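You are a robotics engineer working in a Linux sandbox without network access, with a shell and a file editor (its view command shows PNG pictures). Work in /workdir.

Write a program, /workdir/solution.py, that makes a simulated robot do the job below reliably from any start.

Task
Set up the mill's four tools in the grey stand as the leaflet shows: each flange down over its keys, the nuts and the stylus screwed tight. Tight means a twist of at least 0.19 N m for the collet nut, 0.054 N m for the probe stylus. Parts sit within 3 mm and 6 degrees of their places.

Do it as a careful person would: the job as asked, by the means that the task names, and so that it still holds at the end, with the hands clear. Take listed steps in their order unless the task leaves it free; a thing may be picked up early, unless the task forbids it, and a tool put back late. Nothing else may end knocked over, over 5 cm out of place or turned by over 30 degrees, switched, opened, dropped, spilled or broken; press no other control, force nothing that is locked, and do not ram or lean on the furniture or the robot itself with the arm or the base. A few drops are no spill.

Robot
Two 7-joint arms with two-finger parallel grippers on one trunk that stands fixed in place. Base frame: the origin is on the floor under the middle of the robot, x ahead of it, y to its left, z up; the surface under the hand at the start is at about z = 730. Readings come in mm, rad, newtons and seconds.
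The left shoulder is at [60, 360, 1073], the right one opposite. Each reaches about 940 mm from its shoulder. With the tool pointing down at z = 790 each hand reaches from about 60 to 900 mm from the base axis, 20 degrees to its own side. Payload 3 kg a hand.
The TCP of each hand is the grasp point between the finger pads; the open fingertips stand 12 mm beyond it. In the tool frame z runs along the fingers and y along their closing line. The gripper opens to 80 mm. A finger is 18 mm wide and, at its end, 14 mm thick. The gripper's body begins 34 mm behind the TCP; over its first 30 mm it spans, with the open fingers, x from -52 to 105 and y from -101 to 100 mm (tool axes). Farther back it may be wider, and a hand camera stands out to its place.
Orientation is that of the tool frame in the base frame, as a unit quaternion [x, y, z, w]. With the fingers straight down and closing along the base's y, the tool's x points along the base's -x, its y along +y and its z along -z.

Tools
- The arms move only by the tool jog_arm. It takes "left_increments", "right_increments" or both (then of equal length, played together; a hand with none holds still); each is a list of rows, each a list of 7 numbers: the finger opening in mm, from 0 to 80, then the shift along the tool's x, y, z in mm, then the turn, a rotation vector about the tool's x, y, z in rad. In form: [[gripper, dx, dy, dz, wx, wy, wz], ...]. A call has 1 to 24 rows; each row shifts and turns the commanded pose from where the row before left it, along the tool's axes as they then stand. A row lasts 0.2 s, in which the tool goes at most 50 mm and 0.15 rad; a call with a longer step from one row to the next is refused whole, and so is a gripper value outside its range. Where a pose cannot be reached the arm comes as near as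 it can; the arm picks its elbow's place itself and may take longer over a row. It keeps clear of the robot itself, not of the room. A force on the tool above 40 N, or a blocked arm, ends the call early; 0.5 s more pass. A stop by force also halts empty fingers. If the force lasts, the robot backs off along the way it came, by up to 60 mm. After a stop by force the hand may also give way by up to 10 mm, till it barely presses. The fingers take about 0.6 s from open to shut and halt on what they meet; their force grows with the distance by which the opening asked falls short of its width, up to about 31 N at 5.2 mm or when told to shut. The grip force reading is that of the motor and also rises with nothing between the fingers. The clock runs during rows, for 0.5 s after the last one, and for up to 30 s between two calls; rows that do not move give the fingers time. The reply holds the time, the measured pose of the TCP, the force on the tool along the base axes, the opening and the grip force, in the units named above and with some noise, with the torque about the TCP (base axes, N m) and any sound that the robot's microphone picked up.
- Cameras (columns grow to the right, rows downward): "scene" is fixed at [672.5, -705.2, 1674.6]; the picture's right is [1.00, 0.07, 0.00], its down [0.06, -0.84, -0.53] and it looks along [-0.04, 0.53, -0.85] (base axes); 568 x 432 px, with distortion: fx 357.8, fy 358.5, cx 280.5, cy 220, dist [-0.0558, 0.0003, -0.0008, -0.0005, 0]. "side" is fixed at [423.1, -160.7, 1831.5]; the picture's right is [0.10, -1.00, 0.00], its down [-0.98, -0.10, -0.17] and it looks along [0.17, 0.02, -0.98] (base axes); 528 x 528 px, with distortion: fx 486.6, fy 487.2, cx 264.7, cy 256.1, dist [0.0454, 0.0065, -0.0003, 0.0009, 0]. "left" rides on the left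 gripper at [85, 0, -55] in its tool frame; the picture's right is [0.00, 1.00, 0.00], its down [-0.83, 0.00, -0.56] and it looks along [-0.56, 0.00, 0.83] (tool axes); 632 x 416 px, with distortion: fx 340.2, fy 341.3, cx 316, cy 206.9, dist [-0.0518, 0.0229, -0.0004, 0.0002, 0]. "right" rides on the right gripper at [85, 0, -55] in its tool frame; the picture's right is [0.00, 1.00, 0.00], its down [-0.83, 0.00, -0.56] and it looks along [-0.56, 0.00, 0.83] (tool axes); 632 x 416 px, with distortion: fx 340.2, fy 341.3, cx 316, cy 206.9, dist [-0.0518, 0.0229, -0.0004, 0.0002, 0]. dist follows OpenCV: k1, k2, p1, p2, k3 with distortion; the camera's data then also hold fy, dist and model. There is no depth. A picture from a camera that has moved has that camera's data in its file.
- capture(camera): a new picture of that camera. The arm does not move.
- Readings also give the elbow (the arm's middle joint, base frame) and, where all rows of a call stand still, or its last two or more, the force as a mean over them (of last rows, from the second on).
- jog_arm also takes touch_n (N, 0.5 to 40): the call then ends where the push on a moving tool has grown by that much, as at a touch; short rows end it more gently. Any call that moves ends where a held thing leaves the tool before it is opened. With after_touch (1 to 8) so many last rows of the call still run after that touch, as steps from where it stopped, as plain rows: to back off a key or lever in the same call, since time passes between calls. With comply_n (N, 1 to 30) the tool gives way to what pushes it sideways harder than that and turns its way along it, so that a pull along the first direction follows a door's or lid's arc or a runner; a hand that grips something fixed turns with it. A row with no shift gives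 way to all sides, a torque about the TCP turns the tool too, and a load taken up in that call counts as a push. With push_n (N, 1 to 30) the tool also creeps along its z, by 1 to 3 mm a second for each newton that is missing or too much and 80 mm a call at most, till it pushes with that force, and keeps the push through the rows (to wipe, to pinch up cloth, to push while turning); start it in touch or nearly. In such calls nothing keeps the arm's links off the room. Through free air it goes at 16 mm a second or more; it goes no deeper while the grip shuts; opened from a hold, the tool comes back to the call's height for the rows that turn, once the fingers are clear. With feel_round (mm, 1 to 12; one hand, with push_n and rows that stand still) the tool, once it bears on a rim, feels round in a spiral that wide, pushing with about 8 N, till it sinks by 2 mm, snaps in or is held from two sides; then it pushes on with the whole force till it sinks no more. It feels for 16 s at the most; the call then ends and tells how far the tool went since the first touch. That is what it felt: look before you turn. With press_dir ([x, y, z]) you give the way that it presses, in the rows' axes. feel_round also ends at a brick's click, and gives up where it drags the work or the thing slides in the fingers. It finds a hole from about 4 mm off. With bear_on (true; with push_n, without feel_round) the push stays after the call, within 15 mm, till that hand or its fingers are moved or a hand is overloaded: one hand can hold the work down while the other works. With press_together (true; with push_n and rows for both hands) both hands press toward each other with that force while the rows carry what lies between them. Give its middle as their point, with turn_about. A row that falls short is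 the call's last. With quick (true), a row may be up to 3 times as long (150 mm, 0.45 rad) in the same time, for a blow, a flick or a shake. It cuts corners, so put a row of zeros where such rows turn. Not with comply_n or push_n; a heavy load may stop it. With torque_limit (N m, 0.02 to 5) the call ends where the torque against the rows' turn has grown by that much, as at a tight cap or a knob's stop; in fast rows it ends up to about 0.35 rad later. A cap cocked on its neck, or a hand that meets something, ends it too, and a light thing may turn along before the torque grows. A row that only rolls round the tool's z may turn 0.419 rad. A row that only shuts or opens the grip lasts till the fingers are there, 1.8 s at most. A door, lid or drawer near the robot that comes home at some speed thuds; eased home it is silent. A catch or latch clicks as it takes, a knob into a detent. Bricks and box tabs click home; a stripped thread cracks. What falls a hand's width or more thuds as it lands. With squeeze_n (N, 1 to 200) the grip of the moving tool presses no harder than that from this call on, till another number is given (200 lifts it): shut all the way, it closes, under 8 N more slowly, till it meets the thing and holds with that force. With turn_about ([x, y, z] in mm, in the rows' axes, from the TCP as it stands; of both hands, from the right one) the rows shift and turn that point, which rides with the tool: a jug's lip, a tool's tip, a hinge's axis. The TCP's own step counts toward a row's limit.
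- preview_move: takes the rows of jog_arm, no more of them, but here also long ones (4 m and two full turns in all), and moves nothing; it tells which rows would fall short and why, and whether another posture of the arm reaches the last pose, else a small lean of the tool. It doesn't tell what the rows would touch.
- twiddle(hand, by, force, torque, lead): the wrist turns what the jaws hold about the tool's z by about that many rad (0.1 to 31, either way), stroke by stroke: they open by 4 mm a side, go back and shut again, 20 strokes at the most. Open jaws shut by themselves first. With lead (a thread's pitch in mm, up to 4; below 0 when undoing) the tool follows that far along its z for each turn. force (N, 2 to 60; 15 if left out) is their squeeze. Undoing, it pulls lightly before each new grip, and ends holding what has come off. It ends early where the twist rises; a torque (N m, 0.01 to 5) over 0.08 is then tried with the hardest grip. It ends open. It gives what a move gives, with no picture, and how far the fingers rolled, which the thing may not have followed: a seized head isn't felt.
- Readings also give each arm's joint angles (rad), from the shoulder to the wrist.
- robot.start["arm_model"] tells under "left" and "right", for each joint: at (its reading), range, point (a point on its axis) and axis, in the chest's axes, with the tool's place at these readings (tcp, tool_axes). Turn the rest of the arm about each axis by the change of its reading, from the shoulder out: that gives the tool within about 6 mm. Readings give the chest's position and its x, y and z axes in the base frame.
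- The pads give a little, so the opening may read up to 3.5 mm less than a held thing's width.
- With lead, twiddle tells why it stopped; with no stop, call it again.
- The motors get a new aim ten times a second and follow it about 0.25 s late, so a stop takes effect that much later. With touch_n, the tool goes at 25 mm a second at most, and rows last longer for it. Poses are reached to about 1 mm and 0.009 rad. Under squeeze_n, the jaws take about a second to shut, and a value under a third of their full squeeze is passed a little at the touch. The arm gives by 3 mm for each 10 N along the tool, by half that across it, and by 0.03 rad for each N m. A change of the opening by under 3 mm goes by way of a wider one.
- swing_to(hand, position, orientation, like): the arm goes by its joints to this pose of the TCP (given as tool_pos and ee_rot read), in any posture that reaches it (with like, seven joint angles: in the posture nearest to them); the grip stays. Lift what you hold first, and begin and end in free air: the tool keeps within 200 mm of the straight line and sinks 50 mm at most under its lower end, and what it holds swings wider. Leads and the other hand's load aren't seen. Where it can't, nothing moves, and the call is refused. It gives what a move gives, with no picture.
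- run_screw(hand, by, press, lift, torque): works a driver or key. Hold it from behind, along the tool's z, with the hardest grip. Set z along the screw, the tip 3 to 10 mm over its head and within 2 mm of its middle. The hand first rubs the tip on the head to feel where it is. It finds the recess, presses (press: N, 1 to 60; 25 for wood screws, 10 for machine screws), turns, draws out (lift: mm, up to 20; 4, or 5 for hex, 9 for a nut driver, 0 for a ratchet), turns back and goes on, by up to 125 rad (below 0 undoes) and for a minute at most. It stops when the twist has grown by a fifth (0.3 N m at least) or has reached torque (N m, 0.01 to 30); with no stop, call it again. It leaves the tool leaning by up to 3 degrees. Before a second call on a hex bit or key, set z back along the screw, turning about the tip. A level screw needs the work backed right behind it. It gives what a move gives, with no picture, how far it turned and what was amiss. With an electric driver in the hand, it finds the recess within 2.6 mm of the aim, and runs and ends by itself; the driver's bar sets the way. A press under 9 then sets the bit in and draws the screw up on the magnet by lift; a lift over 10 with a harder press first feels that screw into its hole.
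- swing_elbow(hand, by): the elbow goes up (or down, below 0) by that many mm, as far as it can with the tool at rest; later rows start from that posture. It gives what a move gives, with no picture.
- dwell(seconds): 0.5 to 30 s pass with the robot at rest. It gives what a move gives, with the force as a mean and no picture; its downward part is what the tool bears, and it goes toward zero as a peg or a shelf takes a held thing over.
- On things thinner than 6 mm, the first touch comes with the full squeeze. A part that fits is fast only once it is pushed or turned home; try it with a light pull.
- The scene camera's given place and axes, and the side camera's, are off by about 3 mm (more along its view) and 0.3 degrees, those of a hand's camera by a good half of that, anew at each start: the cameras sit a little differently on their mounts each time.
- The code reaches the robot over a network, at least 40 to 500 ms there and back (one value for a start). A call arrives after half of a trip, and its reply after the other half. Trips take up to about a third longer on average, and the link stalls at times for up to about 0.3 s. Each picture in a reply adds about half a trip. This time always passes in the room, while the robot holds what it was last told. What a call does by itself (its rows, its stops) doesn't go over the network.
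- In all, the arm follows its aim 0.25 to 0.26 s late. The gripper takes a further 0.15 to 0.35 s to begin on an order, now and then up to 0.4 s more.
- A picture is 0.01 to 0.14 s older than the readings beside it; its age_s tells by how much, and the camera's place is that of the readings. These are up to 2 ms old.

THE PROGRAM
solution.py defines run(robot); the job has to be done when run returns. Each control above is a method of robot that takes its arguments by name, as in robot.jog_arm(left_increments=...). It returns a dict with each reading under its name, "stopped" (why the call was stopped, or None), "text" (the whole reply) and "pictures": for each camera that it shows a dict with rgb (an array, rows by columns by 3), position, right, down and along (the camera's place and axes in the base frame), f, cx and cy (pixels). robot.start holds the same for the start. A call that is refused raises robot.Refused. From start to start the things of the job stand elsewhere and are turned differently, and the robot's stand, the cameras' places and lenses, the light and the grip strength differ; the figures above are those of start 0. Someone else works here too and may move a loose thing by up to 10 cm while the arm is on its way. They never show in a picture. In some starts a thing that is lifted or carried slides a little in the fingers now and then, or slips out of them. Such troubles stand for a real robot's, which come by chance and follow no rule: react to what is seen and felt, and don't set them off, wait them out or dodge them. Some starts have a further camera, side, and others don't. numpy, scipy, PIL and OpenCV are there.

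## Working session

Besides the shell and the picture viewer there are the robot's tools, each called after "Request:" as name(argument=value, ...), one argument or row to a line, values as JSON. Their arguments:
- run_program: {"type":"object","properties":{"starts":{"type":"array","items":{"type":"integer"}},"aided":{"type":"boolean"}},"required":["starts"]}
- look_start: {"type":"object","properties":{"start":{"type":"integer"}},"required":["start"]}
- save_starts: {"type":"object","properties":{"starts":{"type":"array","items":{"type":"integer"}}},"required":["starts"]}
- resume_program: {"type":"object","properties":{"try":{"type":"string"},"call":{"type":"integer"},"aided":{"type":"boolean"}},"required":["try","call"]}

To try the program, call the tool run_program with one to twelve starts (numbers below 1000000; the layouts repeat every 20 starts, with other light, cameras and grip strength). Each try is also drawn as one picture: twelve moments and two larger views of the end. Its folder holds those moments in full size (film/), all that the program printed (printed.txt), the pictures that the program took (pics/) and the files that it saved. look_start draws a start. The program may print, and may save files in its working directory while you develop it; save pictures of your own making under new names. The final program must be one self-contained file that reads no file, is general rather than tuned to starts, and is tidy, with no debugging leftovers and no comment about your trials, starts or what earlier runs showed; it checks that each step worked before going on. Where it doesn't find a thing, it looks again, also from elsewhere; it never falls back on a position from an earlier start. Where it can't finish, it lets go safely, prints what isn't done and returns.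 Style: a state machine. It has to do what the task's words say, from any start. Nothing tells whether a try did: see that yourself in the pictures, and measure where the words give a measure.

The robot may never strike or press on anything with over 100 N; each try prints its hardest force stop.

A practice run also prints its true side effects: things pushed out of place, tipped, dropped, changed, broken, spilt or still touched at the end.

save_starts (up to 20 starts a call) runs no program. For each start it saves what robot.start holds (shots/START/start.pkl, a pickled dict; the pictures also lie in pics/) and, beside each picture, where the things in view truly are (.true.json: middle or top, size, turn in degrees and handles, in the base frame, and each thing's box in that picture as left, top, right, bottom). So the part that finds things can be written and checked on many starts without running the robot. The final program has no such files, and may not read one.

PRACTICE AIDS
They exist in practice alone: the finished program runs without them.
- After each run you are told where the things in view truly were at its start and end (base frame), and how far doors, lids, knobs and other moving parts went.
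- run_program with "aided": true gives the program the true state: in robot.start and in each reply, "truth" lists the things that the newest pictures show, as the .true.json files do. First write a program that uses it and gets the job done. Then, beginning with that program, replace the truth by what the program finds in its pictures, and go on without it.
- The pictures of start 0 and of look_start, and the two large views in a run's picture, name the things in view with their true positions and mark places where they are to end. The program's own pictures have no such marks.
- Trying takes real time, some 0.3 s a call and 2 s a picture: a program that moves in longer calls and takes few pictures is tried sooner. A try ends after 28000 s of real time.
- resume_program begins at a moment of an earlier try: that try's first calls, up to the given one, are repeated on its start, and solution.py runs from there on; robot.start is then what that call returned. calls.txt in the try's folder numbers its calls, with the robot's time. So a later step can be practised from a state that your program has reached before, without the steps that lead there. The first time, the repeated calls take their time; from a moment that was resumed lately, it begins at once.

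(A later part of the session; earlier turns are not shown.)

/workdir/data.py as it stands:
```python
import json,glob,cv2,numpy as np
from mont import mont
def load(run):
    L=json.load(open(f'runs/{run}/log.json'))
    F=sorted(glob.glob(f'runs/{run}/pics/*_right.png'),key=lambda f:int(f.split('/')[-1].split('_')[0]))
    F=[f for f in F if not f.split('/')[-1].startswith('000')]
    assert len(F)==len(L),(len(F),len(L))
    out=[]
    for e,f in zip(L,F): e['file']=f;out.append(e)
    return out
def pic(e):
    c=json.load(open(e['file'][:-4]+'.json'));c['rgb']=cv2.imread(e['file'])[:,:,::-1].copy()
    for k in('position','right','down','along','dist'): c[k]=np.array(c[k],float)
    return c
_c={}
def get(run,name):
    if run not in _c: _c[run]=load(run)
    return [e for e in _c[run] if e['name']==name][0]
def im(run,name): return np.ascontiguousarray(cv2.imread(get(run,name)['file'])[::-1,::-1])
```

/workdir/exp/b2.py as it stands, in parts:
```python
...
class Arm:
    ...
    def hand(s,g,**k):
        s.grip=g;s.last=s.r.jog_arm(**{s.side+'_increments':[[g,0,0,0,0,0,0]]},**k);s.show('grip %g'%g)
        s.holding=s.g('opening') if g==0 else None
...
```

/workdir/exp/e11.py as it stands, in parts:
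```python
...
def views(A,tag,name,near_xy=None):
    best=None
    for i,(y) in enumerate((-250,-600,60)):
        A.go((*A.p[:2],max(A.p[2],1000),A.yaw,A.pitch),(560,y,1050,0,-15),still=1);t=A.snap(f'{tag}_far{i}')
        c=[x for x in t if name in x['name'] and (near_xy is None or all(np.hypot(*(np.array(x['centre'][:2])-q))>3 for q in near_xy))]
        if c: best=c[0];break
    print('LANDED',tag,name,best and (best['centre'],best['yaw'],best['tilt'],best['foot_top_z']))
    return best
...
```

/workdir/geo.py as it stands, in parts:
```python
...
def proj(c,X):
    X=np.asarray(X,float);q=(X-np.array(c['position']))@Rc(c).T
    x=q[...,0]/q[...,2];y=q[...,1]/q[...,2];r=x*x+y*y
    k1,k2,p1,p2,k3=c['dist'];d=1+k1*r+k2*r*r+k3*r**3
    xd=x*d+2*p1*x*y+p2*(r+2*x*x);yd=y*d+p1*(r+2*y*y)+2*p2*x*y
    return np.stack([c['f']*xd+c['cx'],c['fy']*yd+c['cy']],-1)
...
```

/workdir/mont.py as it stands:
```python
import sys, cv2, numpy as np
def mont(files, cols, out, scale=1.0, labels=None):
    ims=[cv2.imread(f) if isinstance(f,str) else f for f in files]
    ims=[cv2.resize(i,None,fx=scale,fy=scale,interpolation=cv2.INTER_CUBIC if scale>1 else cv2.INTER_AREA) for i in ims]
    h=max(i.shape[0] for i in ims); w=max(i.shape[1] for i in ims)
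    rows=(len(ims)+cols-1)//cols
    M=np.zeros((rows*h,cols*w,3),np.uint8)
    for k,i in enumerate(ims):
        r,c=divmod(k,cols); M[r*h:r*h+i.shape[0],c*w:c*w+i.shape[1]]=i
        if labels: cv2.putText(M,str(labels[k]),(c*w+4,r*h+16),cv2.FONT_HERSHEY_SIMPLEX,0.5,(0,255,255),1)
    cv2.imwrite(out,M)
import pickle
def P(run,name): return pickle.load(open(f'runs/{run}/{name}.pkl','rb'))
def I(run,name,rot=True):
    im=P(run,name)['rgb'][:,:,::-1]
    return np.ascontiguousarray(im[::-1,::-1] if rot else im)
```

View /workdir/v/a.png

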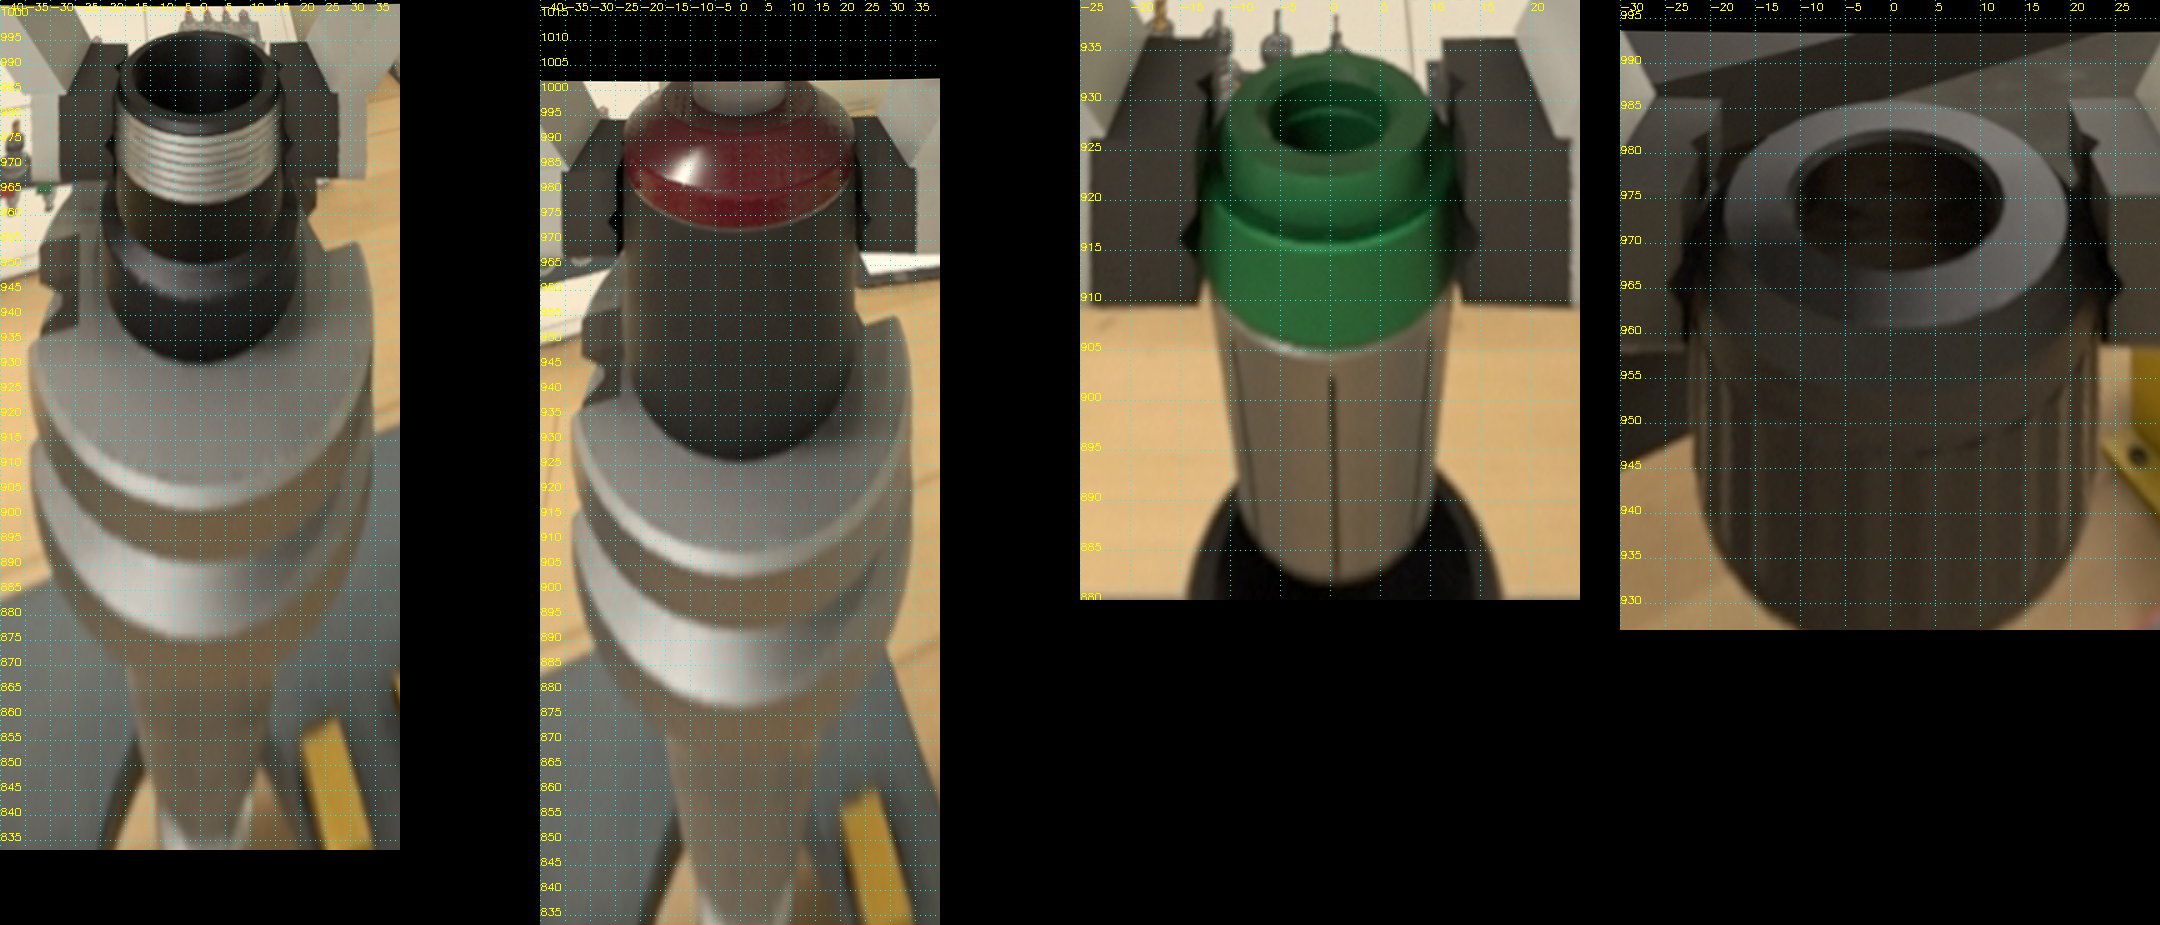

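View /workdir/v/b.png

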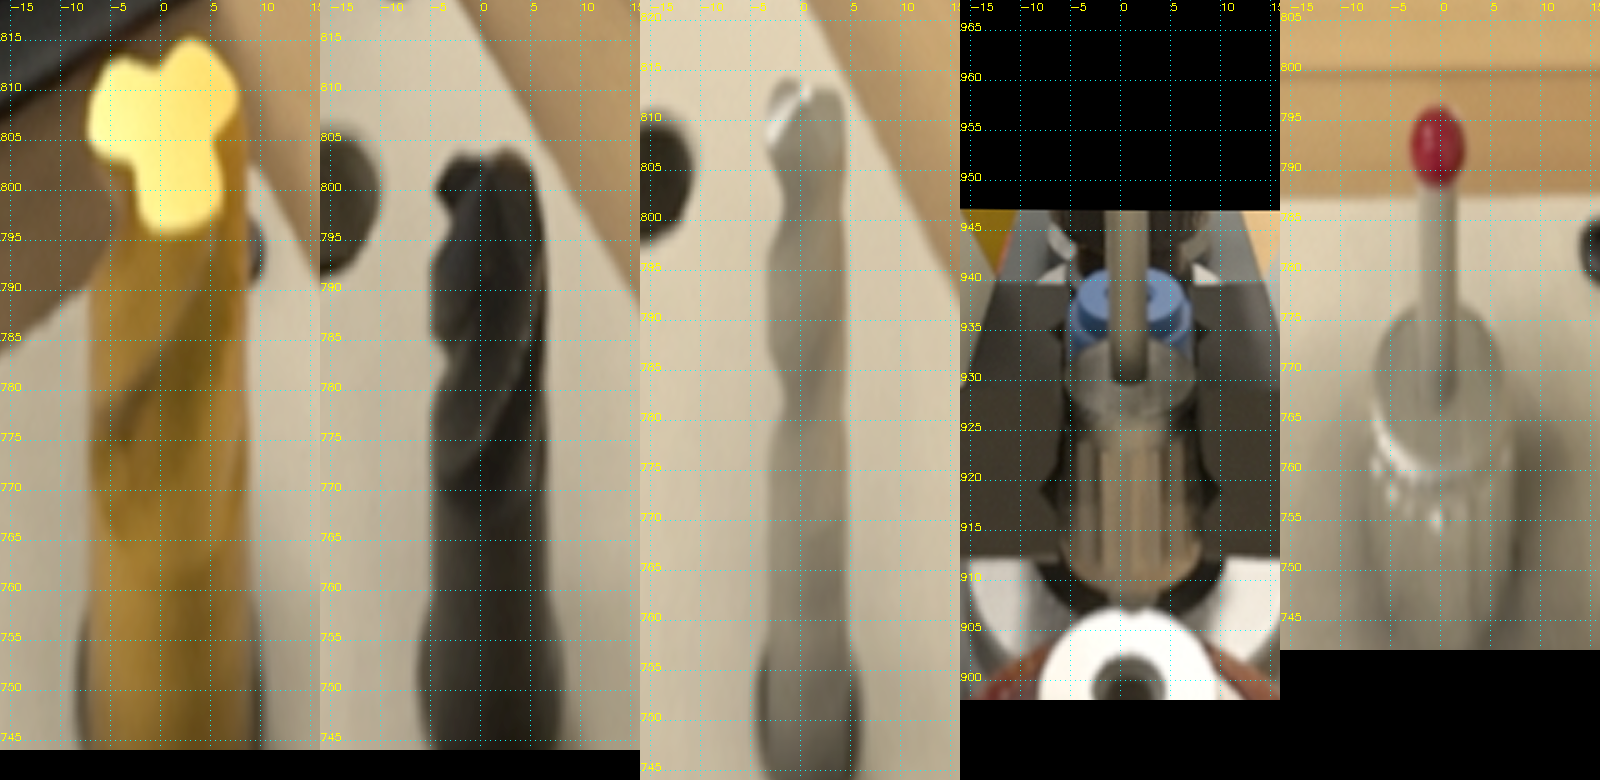

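```bash
cd /workdir && cat > t_col.py <<'E'
from data import *
from geo import *
np.set_printoptions(suppress=True,linewidth=220,precision=0)
P={'wood':('S1',(520,-200,730)),'woodfar':('S1',(790,-200,730)),'shadow':('S1',(610,-200,730)),'tray':('S0',(570,-480,754)),'stand':('S1',(700,-190,822)),'key':('S1',(670,-177,830)),'rack':('S2',(600,132,822)),'flange':('S2',(535,91,848)),'red':('S0',(547,-502,781)),'green':('S0',(547,-561,781)),'blue':('S0',(547,-447,781)),'gold':('S0',(667,-446,780)),'black':('S0',(667,-490,780)),'maroon':('S2',(627,173,888))}
for r in ['011_start%d'%i for i in (1,2,3,4,5,7)]:
    print(r)
    px=np.concatenate([pic(get(r,n))['rgb'].reshape(-1,3) for n in('S0','S1','S2')]).astype(float)
    m=px.min(1);w=px[m>np.percentile(m,97)].mean(0);print(' white',w,'median',np.median(px,0))
    o=''
    for k,(n,X) in P.items():
        c=pic(get(r,n));u,v=proj(c,X).round().astype(int);o+=f' {k}{(c["rgb"][v,u]/w*100).round()}'
    print(o)
import pickle
L=[pickle.load(open(f'shots/{i}/start.pkl','rb'))['pictures']['right']['rgb'][::-1,::-1,::-1] for i in range(20)]
mont([np.ascontiguousarray(x) for x in L],5,'v/a.png',0.55,list(range(20)))
E
python t_col.py
```

```text
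011_start1
 white [251. 240. 212.] median [166. 132.  88.]
 wood[70. 57. 42.] woodfar[90. 74. 53.] shadow[61. 48. 34.] tray[54. 51. 47.] stand[44. 47. 50.] key[101.  93.  44.] rack[66. 55. 26.] flange[71. 71. 76.] red[48. 18. 14.] green[20. 40. 25.] blue[30. 39. 58.] gold[52. 37. 10.] black[19. 17. 16.] maroon[40. 22. 23.]
011_start2
 white [227. 228. 207.] median [142. 122.  86.]
 wood[62. 52. 38.] woodfar[78. 66. 48.] shadow[53. 44. 31.] tray[60. 58. 53.] stand[38. 42. 46.] key[101.  84.  41.] rack[63. 54. 27.] flange[67. 70. 75.] red[59. 43. 41.] green[16. 33. 20.] blue[30. 39. 57.] gold[49. 37. 13.] black[22. 21. 19.] maroon[41. 25. 27.]
011_start3
 white [209. 201. 184.] median [140. 114.  80.]
 wood[74. 62. 45.] woodfar[89. 76. 54.] shadow[66. 54. 39.] tray[61. 59. 54.] stand[43. 46. 51.] key[112.  94.  39.] rack[74. 64. 30.] flange[76. 79. 84.] red[56. 25. 22.] green[20. 44. 27.] blue[28. 38. 58.] gold[53. 39. 15.] black[24. 24. 22.] maroon[41. 20. 22.]
011_start4
 white [202. 192. 174.] median [124. 100.  70.]
 wood[61. 51. 37.] woodfar[78. 67. 48.] shadow[53. 43. 31.] tray[54. 52. 49.] stand[35. 38. 42.] key[96. 78. 32.] rack[72. 62. 31.] flange[79. 83. 89.] red[53. 21. 19.] green[15. 39. 22.] blue[26. 37. 57.] gold[50. 38. 16.] black[22. 21. 20.] maroon[35. 17. 18.]
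011_start5
 white [225. 213. 188.] median [138. 110.  75.]
 wood[58. 48. 34.] woodfar[75. 64. 45.] shadow[48. 39. 27.] tray[58. 56. 51.] stand[36. 40. 42.] key[95. 79. 36.] rack[60. 51. 24.] flange[60. 61. 66.] red[54. 23. 19.] green[18. 43. 24.] blue[30. 41. 62.] gold[54. 39.  7.] black[16. 15. 13.] maroon[36. 23. 24.]
011_start7
 white [220. 214. 188.] median [143. 117.  79.]
 wood[69. 58. 43.] woodfar[84. 71. 50.] shadow[57. 46. 34.] tray[55. 54. 50.] stand[40. 44. 47.] key[108.  88.  36.] rack[70. 60. 30.] flange[85. 88. 93.] red[52. 21. 18.] green[19. 44. 27.] blue[32. 43. 63.] gold[57. 44. 19.] black[20. 19. 19.] maroon[37. 17. 20.]
```

View /workdir/v/a.png

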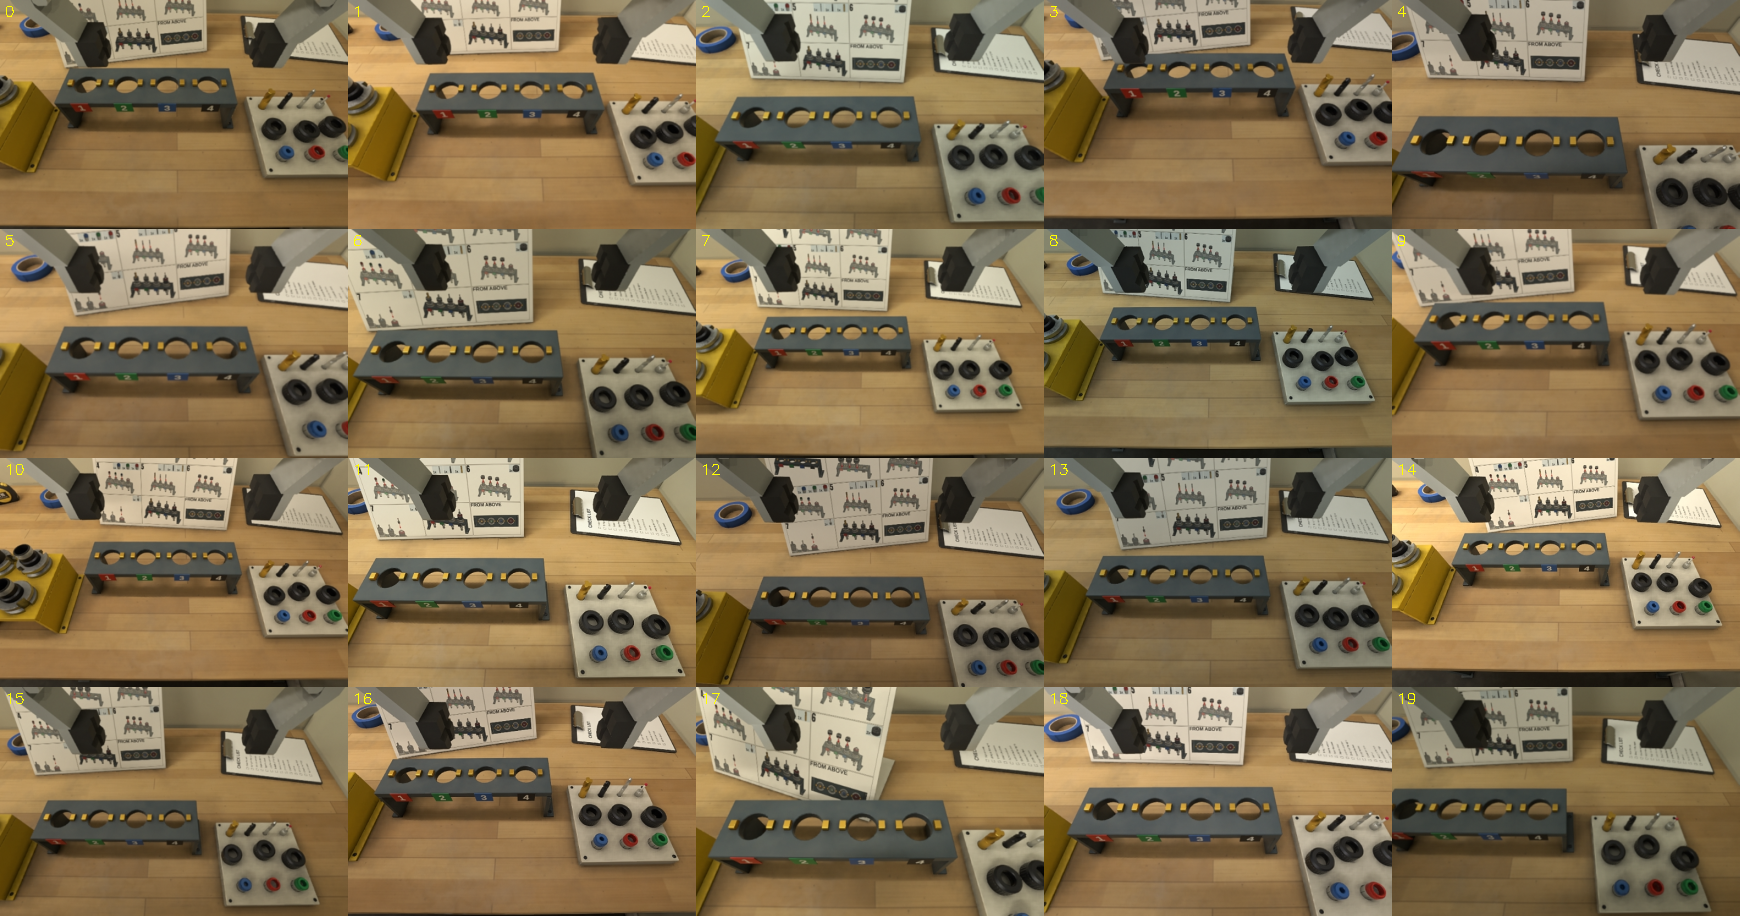

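```bash
mkdir -p /workdir/src && cd /workdir && cat > src/a_geometry.py <<'E'
import math
from collections import namedtuple

import cv2
import numpy as np
from scipy import ndimage
from scipy.spatial.transform import Rotation

UP = np.array([0.0, 0.0, 1.0])


# ---------------------------------------------------------------- geometry

def unit(vector):
    vector = np.asarray(vector, float)
    return vector / np.maximum(np.linalg.norm(vector, axis=-1, keepdims=True), 1e-9)


def heading(degrees):
    angle = np.radians(degrees)
    return np.stack([np.cos(angle), np.sin(angle), np.zeros_like(angle)], -1)


def bearing(vector):
    return math.degrees(math.atan2(vector[1], vector[0]))


def wrap(degrees, period=360.0):
    return (degrees + period / 2) % period - period / 2


def tilt(axis):
    return math.degrees(math.acos(np.clip(axis[2], -1, 1)))


def turned(rotvec):
    return cv2.Rodrigues(np.asarray(rotvec, float))[0]


def frame_along(axis, towards):
    """Rows x, y, z of the frame with z along the axis and x on the side of `towards`."""
    side = unit(np.cross(axis, np.asarray(towards) + [1e-4, 2e-4, 0.0]))
    return np.stack([np.cross(side, axis), side, np.broadcast_to(axis, side.shape)], -2)


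def steps(low, high, spacing):
    return np.linspace(low, high, max(2, math.ceil(abs(high - low) / spacing) + 1))


def grid(*ranges):
    return np.stack(np.meshgrid(*ranges, indexing="ij"), -1).reshape(-1, len(ranges))


def ramp(value, zero, one):
    return np.clip((value - zero) / (one - zero), 0.0, 1.0)


Edges = namedtuple("Edges", "points tangents weights")


def join_edges(pieces):
    return Edges(*(np.concatenate(column) for column in zip(*pieces)))


def line_edges(start, end, spacing, weight=1.0):
    start, end = np.asarray(start, float), np.asarray(end, float)
    count = max(1, round(np.linalg.norm(end - start) / spacing))
    share = (np.arange(count)[:, None] + 0.5) / count
    return Edges(start + share * (end - start), np.tile(unit(end - start), (count, 1)), np.full(count, weight))


def circle_edges(centre, radius, spacing):
    count = max(8, round(2 * math.pi * radius / spacing))
    angles = (np.arange(count) + 0.5) * 360.0 / count
    return Edges(centre + radius * heading(angles), heading(angles + 90), np.ones(count))
E
cat > src/c_pictures.py <<'E'


# ---------------------------------------------------------------- pictures

PAINTS = ("red", "green", "blue", "gold", "black", "steel", "slate", "white")


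class Camera:
    """What is learnt about the hand camera: its white point and the error of its mount."""

    def __init__(self):
        self.white = np.full(3, 220.0)
        self.mount = np.zeros(6)

    def balance(self, views):
        pixels = np.concatenate([view.rgb[::2, ::2].reshape(-1, 3) for view in views])
        pale = pixels.min(1)
        self.white = pixels[pale >= np.percentile(pale, 97)].mean(0)
        for view in views:
            view.cache.clear()


class View:
    """One picture, with the maps that shapes are matched against."""

    def __init__(self, picture, camera, hand, opening):
        self.camera, self.rgb, self.cache = camera, picture["rgb"], {}
        self.place = np.array(picture["position"], float)
        self.axes = np.array([picture["right"], picture["down"], picture["along"]], float)
        self.focal = np.array([picture["f"], picture.get("fy", picture["f"])])
        self.middle = np.array([picture["cx"], picture["cy"]])
        self.distortion = np.array(picture.get("dist", np.zeros(5)), float)
        self.clear = np.zeros(self.rgb.shape[:2], np.uint8)
        self.clear[3:-3, 3:-3] = 1
        for side in (-1, 1):
            for thickness, depths in ((15.5, (-8, 13)), (34, (-36, -4))):
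                box = grid((-11, 11), side * (opening / 2 + np.array([-1.5, thickness])), depths)
                corners = self.project(hand.to_base(box), distort=False)
                cv2.fillConvexPoly(self.clear, cv2.convexHull(corners.round().astype(np.int32)), 0)

    def pose(self, mount=None):
        mount = self.camera.mount if mount is None else mount
        return self.place + mount[:3] @ self.axes, turned(mount[3:]) @ self.axes

    @property
    def eye(self):
        return self.pose()[0]

    def project(self, points, mount=None, distort=True):
        eye, axes = self.pose(mount)
        seen = (points - eye) @ axes.T
        flat = np.clip(seen[..., :2] / np.maximum(seen[..., 2:], 1.0), -3, 3)
        if distort:
            k1, k2, p1, p2, k3 = self.distortion
            x, y = flat[..., 0], flat[..., 1]
            rr = np.minimum(x * x + y * y, 1.6)
            scale = 1 + rr * (k1 + rr * (k2 + rr * k3))
            flat = np.stack([x * scale + 2 * p1 * x * y + p2 * (rr + 2 * x * x),
                             y * scale + 2 * p2 * x * y + p1 * (rr + 2 * y * y)], -1)
        return flat * self.focal + self.middle

    def ground(self, pixels, height):
        """Where the rays through these pixels cross the given height."""
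        eye, axes = self.pose()
        flat = ((pixels - self.middle) / self.focal).reshape(-1, 1, 2)
        flat = cv2.undistortPoints(flat, np.eye(3), self.distortion).reshape(-1, 2)
        rays = np.c_[flat, np.ones(len(flat))] @ axes
        return eye + rays * ((height - eye[2]) / np.minimum(rays[:, 2], -0.05))[:, None]

    def read(self, image, pixels):
        """The image's values at the nearest pixels; its border stands for what lies outside."""
        rows, columns = image.shape[:2]
        index = np.rint(pixels).astype(int)
        return image[np.clip(index[..., 1], 0, rows - 1), np.clip(index[..., 0], 0, columns - 1)]

    def paint(self, name, points):
        pixels = self.project(points)
        return self.read(self.paints[..., PAINTS.index(name)], pixels) * self.read(self.clear, pixels)

    def cached(self, key, make):
        if key not in self.cache:
            self.cache[key] = make()
        return self.cache[key]

    @property
    def colours(self):
        return self.cached("colours", lambda: cv2.GaussianBlur(
            (self.rgb / self.camera.white).astype(np.float32), (0, 0), 0.7))

    @property
    def paints(self):
        """How well each pixel fits each paint, from 0 to 1."""
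        def make():
            r, g, b = np.moveaxis(self.colours, -1, 0)
            value = self.colours.max(-1)
            scale = value + 0.04
            strength = (value - self.colours.min(-1)) / scale
            return np.stack([
                ramp((r - np.maximum(g, b)) / scale, 0.2, 0.38) * ramp((g - b) / scale, 0.22, 0.12),
                ramp((g - np.maximum(r, b)) / scale, 0.08, 0.25),
                ramp((b - r) / scale, 0.2, 0.36) * ramp((b - g) / scale, 0.08, 0.18),
                ramp((g - b) / scale, 0.29, 0.42) * ramp((r - g) / scale, -0.1, 0.0),
                ramp(value, 0.38, 0.22) * ramp(strength, 0.45, 0.25),
                ramp(value, 0.2, 0.35) * ramp(strength, 0.4, 0.15),
                ramp((b - r) / scale, -0.03, 0.05) * ramp(value, 0.75, 0.6) * ramp(value, 0.12, 0.2),
                ramp(value, 0.33, 0.45) * ramp(strength, 0.26, 0.17) * ramp((b - r) / scale, 0.08, 0.03),
            ], -1)
        return self.cached("paints", make)

    def grain(self, blur):
        """Direction of the edges as (cos, sin) of twice their normal's angle, faded where they are faint."""
        def make():
            tone = cv2.GaussianBlur(np.sqrt(self.colours), (0, 0), blur)
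            gx, gy = (cv2.Sobel(tone, cv2.CV_32F, *order, scale=0.125) for order in ((1, 0), (0, 1)))
            xx, yy, xy = (gx * gx).sum(-1), (gy * gy).sum(-1), (gx * gy).sum(-1)
            return np.stack([xx - yy, 2 * xy], -1) / (xx + yy + (0.03 / (blur + 0.5)) ** 2)[..., None]
        return self.cached(blur, make)

    def normals(self, points, tangents):
        pixels = self.project(points)
        along = unit(self.project(points + 0.2 * tangents) - pixels)
        return pixels, np.stack([-along[..., 1], along[..., 0]], -1)

    def nearest_edges(self, pixels, normals, reach):
        """For each pixel: the offset along its normal to the likeliest edge, and how distinct that is."""
        offsets = np.arange(-reach - 1.0, reach + 1.01, 0.25)
        where = (pixels[:, None] + offsets[:, None] * normals[:, None]).astype(np.float32)
        profile = cv2.remap(self.colours, where[..., 0], where[..., 1], cv2.INTER_CUBIC)
        slope = np.linalg.norm(profile[:, 4:] - profile[:, :-4], axis=-1) / np.sqrt(
            np.maximum(profile.mean((1, 2)), 0.1))[:, None]
        offsets = offsets[2:-2]
        before, peak, after = slope[:, :-2], slope[:, 1:-1], slope[:, 2:]
        merit = peak * ((peak >= before) & (peak > after)) * np.exp(-0.5 * (offsets[1:-1] / (0.7 * reach)) ** 2)
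        best = (np.arange(len(pixels)), merit.argmax(1))
        bend = np.maximum(2 * peak[best] - before[best] - after[best], 1e-6)
        offset = offsets[1:-1][best[1]] + 0.25 * np.clip(0.5 * (after[best] - before[best]) / bend, -1, 1)
        return offset, ramp(peak[best], 0.015, 0.08) * (merit[best] > 0)


Fit = namedtuple("Fit", "origin frame mount support")


def fit_edges(outline, origin, frame, views, slack, mount_slack=0.0, reaches=(4, 2.5, 2, 1.5, 1.5)):
    """Moves a rigid model until its edges lie on those of the pictures.

    outline(view, origin, frame) gives the visible edges in the model's own frame. slack is how far each of
    the three shifts and three turns (in that frame) is expected to be off; mount_slack likewise for the camera.
    """
    slack = np.r_[slack, np.broadcast_to(mount_slack, 6)]
    free = np.flatnonzero(slack)
    mount = views[0].camera.mount

    def placed(state):
        return Fit(origin + state[:3] @ frame, turned(state[3:6]).T @ frame, mount + state[6:], 0.0)

    def misses(state, matches):
        now = placed(state)
        return np.concatenate([((view.project(now.origin + points @ now.frame, now.mount) - goals) * normals).sum(1)
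                               for view, points, goals, normals, _, _ in matches])

    state, support = np.zeros(12), 0.0
    for reach in reaches:
        now, matches = placed(state), []
        for view in views:
            edges = outline(view, now.origin, now.frame)
            points = now.origin + edges.points @ now.frame
            pixels, normals = view.project(points, now.mount), view.normals(points, edges.tangents @ now.frame)[1]
            use = view.read(view.clear, pixels) > 0
            if use.any():
                offset, distinct = view.nearest_edges(pixels[use], normals[use], reach)
                matches.append((view, edges.points[use], pixels[use] + offset[:, None] * normals[use], normals[use],
                                distinct, edges.weights[use]))
        if not matches:
            break
        distinct, weights = (np.concatenate([match[k] for match in matches]) for k in (4, 5))
        for _ in range(4):
            miss = misses(state, matches)
            slopes = np.stack([(misses(state + 1e-4 * np.eye(12)[k], matches) - miss) / 1e-4 for k in free], 1)
            trust = distinct * weights / (1 + (miss / (0.3 * reach)) ** 2)
            state[free] -= np.linalg.solve(slopes.T @ (slopes * trust[:, None]) + np.diag(slack[free] ** -2.0),
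                                           slopes.T @ (trust * miss) + state[free] / slack[free] ** 2)
        support = float(np.average(ramp(distinct, 0, 0.4) * ramp(np.abs(miss), 1.3, 0.7), weights=weights))
    return placed(state)._replace(support=support)
E
cat > src/b_models.py <<'E'


# ---------------------------------------------------------------- the hand

class Pose(namedtuple("Pose", "place yaw pitch")):
    """A pose of the hand whose closing line is level. Pitch leans the fingertips away from the camera."""

    @property
    def axes(self):
        """The tool's x, y and z as rows."""
        forward, cos, sin = heading(self.yaw), math.cos(math.radians(self.pitch)), math.sin(math.radians(self.pitch))
        return np.array([-cos * forward - sin * UP, heading(self.yaw + 90), sin * forward - cos * UP])

    def to_base(self, points):
        return self.place + points @ self.axes

    def shifted(self, shift):
        return self._replace(place=self.place + shift)

    def raised(self, height):
        return self.shifted(height * UP)
E
cat > lab.py <<'E'
import glob,json,cv2,numpy as np,data
from mont import mont
np.set_printoptions(suppress=True,linewidth=220,precision=2)
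for f in sorted(glob.glob('/workdir/src/[a-z]_*.py')): exec(compile(open(f).read(),f,'exec'))
def mkview(run,name,cam):
    e=data.get(run,name);op=e['opening']
    v=View(data.pic(e),cam,Pose(np.array(e['tool']),e['yaw'],e['pitch']),op);v.e=e;v.name=name
    return v
def draw(v,pts,s=3,crop=None,col=(0,0,255),im=None):
    if im is None:
        im=np.ascontiguousarray(v.rgb[:,:,::-1]).copy();im[v.clear==0]//=2
        im=cv2.resize(im,None,fx=s,fy=s,interpolation=cv2.INTER_CUBIC)
    uv=v.project(pts)
    for u,w in (uv+0.5)*s-0.5: cv2.circle(im,(int(u*16),int(w*16)),12,col,-1,cv2.LINE_AA,4)
    if crop:
        c=((uv.min(0)+uv.max(0))/2*s).astype(int);im=cv2.copyMakeBorder(im,crop,crop,crop,crop,0)
        c=np.clip(c,0,[632*s,416*s])+crop;im=im[c[1]-crop:c[1]+crop,c[0]-crop:c[0]+crop]
    return np.ascontiguousarray(im[::-1,::-1])
E
cat > t_stand.py <<'E'
from lab import *
from scipy.optimize import least_squares
# free-size bundle to learn the stand's dimensions
def model(d,eye):
    W,L,R,P,kx,k0,k1,kz=d;out=[];tag=[]
    for s in(-1,1):
        out+=[line_edges((-150,s*W,0),(150,s*W,0),6,1.0*(s*eye[1]<40)),line_edges((s*L,-40,0),(s*L,40,0),6,1.0*(s*eye[0]<160))];tag+=[0,1]
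    for k in(-1.5,-.5,.5,1.5):
        c=np.array([k*P,0,0]);e=circle_edges(np.zeros(3),23,4);n=e.points/23
        near=(unit(eye-c)*n).sum(1)>0
        ok=np.abs(n[:,1])>0.55
        out+=[Edges(c+n*R,e.tangents,1.0*ok*near),Edges(c+n*R,e.tangents,0.001*ok*~near)];tag+=[2,3]
        for s in(-1,1):
            for t in(-1,1):
                out+=[line_edges(c+(s*26,t*kx,kz),c+(s*32,t*kx,kz),3,1.0*(t*eye[1]<5))];tag+=[4]
            out+=[line_edges(c+(s*k1,-4,kz),c+(s*k1,4,kz),4,1.0*(s*(eye[0]-c[0])<30))];tag+=[5]
            out+=[line_edges(c+(s*k0,-4,kz),c+(s*k0,4,kz),4,1.0*(s*(eye[0]-c[0])>28))];tag+=[6]
    return join_edges(out),np.concatenate([[t]*len(o.points) for t,o in zip(tag,out)])
for r in ['011_start%d'%i for i in (1,2,3,4,5,7)]:
    cam=Camera();V=[mkview(r,n,cam) for n in('S0','S1','S2','C0','C1','C2','C3')];cam.balance(V[:3])
    x=np.r_[670,-189.4,822,-90,np.zeros(6),48,172.5,23,82,6.5,24,34,8]
    def pts(x,v):
        F=frame_along(UP,heading(x[3]));e,t=model(x[10:],F@(v.place-[670,-189,822]));return x[:3]+e.points@F,e.tangents@F,e.weights,t
    for reach in(4,3,2,1.5):
        M=[]
        for v in V:
            p,t,w,tag=pts(x,v);uv,n=v.normals(p,t);use=(v.read(v.clear,uv)>0)&(w>0);o,d=v.nearest_edges(uv[use],n[use],reach);M.append((v,use,uv[use]+o[:,None]*n[use],n[use],d*w[use],tag[use]))
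        def res(x,w=True): return np.concatenate([((v.project(pts(x,v)[0][use],x[4:10])-g)*n).sum(1)*(np.sqrt(d) if w else 1) for v,use,g,n,d,_ in M])
        x=least_squares(res,x,loss='cauchy',f_scale=0.25*reach,x_scale=[1,1,1,.3,1,1,1,.005,.005,.005]+[1]*8,max_nfev=8).x;cam.mount=x[4:10].copy()
    rr=res(x,False);tag=np.concatenate([m[5] for m in M])
    print(r,x[:4],x[4:7],x[7:10]*1000,x[10:],'mad',np.array([np.median(np.abs(rr[tag==k])) for k in range(7)]))
mont([draw(v,pts(x,v)[0][pts(x,v)[2]>0],2) for v in (V[1],V[3],V[4],V[6])],2,'v/a.png',0.8)
E
time python t_stand.py
```

```text
011_start1 [ 670.46 -189.86  824.41  -90.02] [-0.17  2.27 -0.03] [-0.36 -3.4  -2.08] [ 48.04 172.01  22.13  81.97   6.01  24.01  33.04   8.48] mad [0.13 0.19 0.35 0.69 0.16 0.13 0.19]
011_start2 [ 669.52 -189.8   822.95  -89.98] [1.18 0.15 2.82] [ 0.15 -3.43 -1.36] [ 48.08 172.03  22.13  82.07   6.    24.17  33.04   8.41] mad [0.14 0.16 0.34 0.65 0.18 0.29 0.29]
011_start3 [ 670.58 -190.26  821.56  -90.  ] [ 0.23 -0.95  1.92] [-0.63  0.4  -3.44] [ 47.52 170.95  22.88  81.93   5.98  23.92  32.98   7.2 ] mad [0.15 0.23 0.39 0.45 0.2  0.24 0.2 ]
011_start4 [ 669.62 -189.44  822.62  -89.97] [ 0.47 -0.64  1.97] [-0.89 -1.73  2.75] [ 47.7  171.37  22.79  82.11   5.93  24.25  32.89   7.6 ] mad [0.15 0.34 0.42 0.5  0.17 0.27 0.16]
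011_start5 [ 669.26 -189.85  824.21  -89.97] [0.99 1.85 0.66] [1.81 1.1  0.07] [ 47.99 171.79  22.11  81.94   5.99  24.11  32.97   8.54] mad [0.15 0.26 0.31 0.69 0.15 0.18 0.19]
011_start7 [ 670.49 -189.53  822.26  -90.  ] [-0.01 -1.02 -0.31] [ 1.72 -0.13 -1.36] [ 47.69 171.33  22.65  81.98   5.89  24.16  32.73   7.99] mad [0.18 0.37 0.43 0.45 0.19 0.34 0.2 ]
real	0m23.483s
user	0m36.618s
sys	0m0.142s
```

View /workdir/v/a.png

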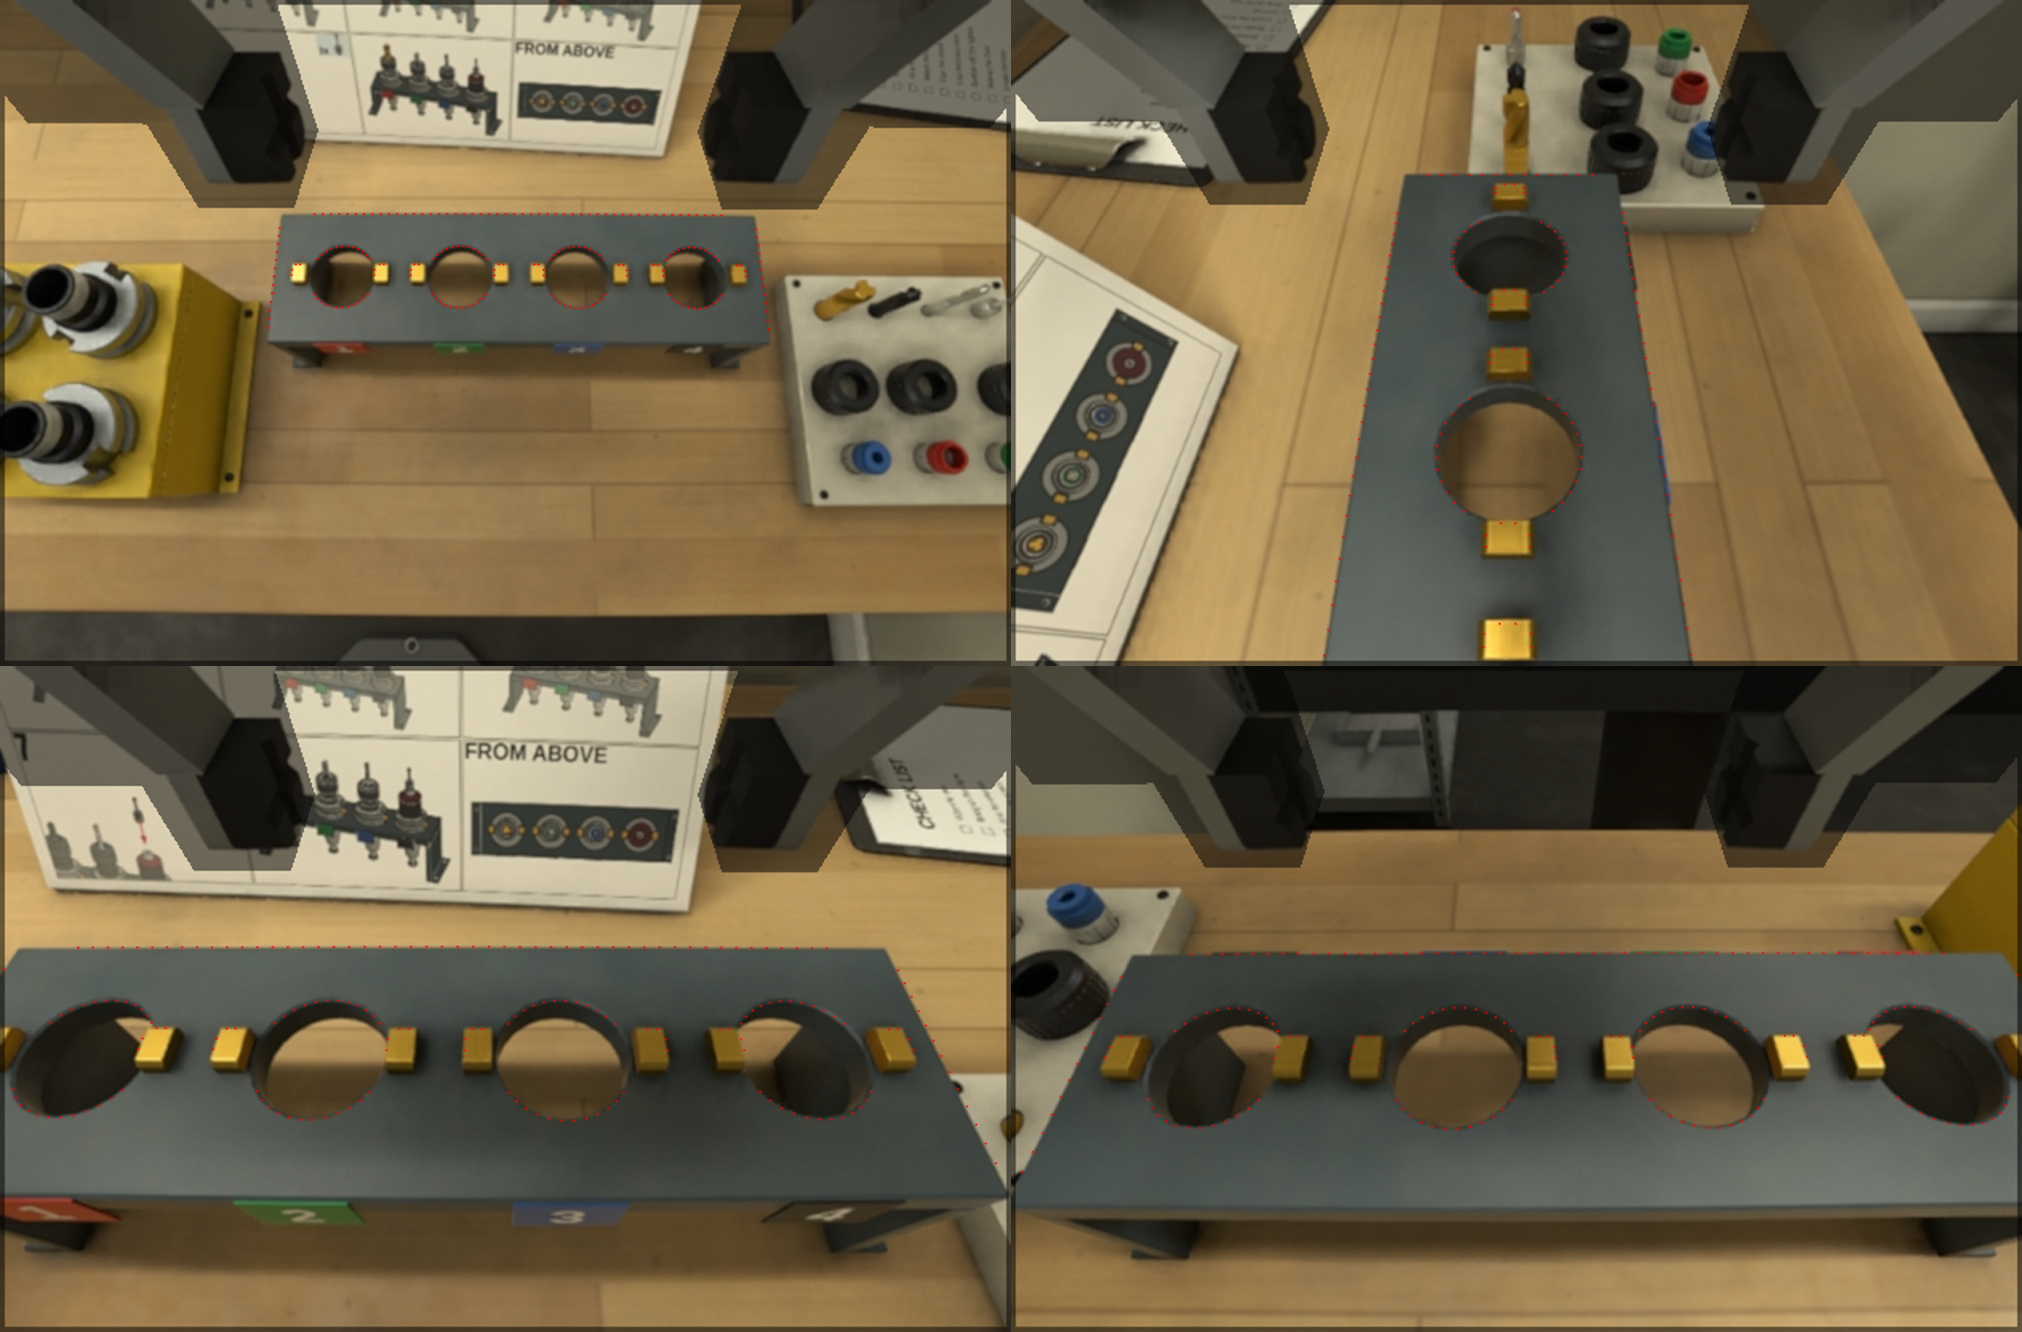

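```bash
cd /workdir && python - <<'E'
s=open('t_stand.py').read()
s=s.replace("for reach in(4,3,2,1.5):","for it,reach in enumerate((8,6,4,3,2,2,1.5,1.5)):")
s=s.replace("""        x=least_squares(res,x,loss='cauchy',f_scale=0.25*reach,x_scale=[1,1,1,.3,1,1,1,.005,.005,.005]+[1]*8,max_nfev=8).x;cam.mount=x[4:10].copy()""",
"""        n=10 if it<3 else 18
        J=np.stack([(res(x+1e-4*np.eye(18)[k])-res(x))/1e-4 for k in range(n)],1);r0=res(x);dx=np.zeros(n)
        for _ in range(8):
            w=1/(1+((r0+J@dx)/(0.3*reach))**2);dx=-np.linalg.solve(J.T@(J*w[:,None])+1e-3*np.eye(n),J.T@(w*r0))
        x[:n]+=dx;cam.mount=x[4:10].copy()""").replace("48,172.5,23,82,6.5,24,34,8]","48,171,23,82,6,24,33,8]")
open('t_stand.py','w').write(s)
E
time python t_stand.py
```

```text
011_start1 [ 670.45 -189.68  823.78  -90.02] [-0.25  1.37  1.63] [ 1.14 -3.96 -1.92] [ 47.68 171.26  22.72  82.02   5.98  24.25  32.85   7.84] mad [0.14 0.28 0.42 0.45 0.15 0.19 0.37]
011_start2 [ 669.56 -189.63  823.28  -89.96] [1.01 0.02 3.6 ] [ 0.41 -4.1  -1.26] [ 47.68 171.33  22.74  82.09   5.99  24.32  32.77   7.95] mad [0.19 0.2  0.39 0.55 0.13 0.33 0.35]
011_start3 [ 670.58 -190.24  821.52  -89.99] [ 0.25 -0.98  1.93] [-0.59  0.4  -3.42] [ 47.53 170.97  22.9   81.95   5.98  23.94  32.96   7.22] mad [0.15 0.23 0.39 0.46 0.2  0.27 0.23]
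011_start4 [ 669.62 -189.45  822.7   -89.97] [ 0.47 -0.64  1.94] [-0.88 -1.73  2.74] [ 47.68 171.31  22.83  82.11   5.91  24.27  32.84   7.6 ] mad [0.16 0.34 0.4  0.52 0.18 0.28 0.17]
011_start5 [ 669.27 -189.86  824.    -89.97] [0.95 1.47 1.1 ] [2.5  0.96 0.05] [ 47.89 171.57  22.29  81.94   6.    24.1   32.98   8.28] mad [0.17 0.22 0.35 0.52 0.16 0.17 0.14]
011_start7 [ 670.49 -189.54  822.34  -90.  ] [-0.02 -0.98 -0.32] [ 1.66 -0.16 -1.34] [ 47.67 171.3   22.67  81.98   5.89  24.17  32.7    7.99] mad [0.19 0.32 0.44 0.44 0.19 0.28 0.19]
real	0m13.420s
user	0m13.430s
sys	0m0.075s
```

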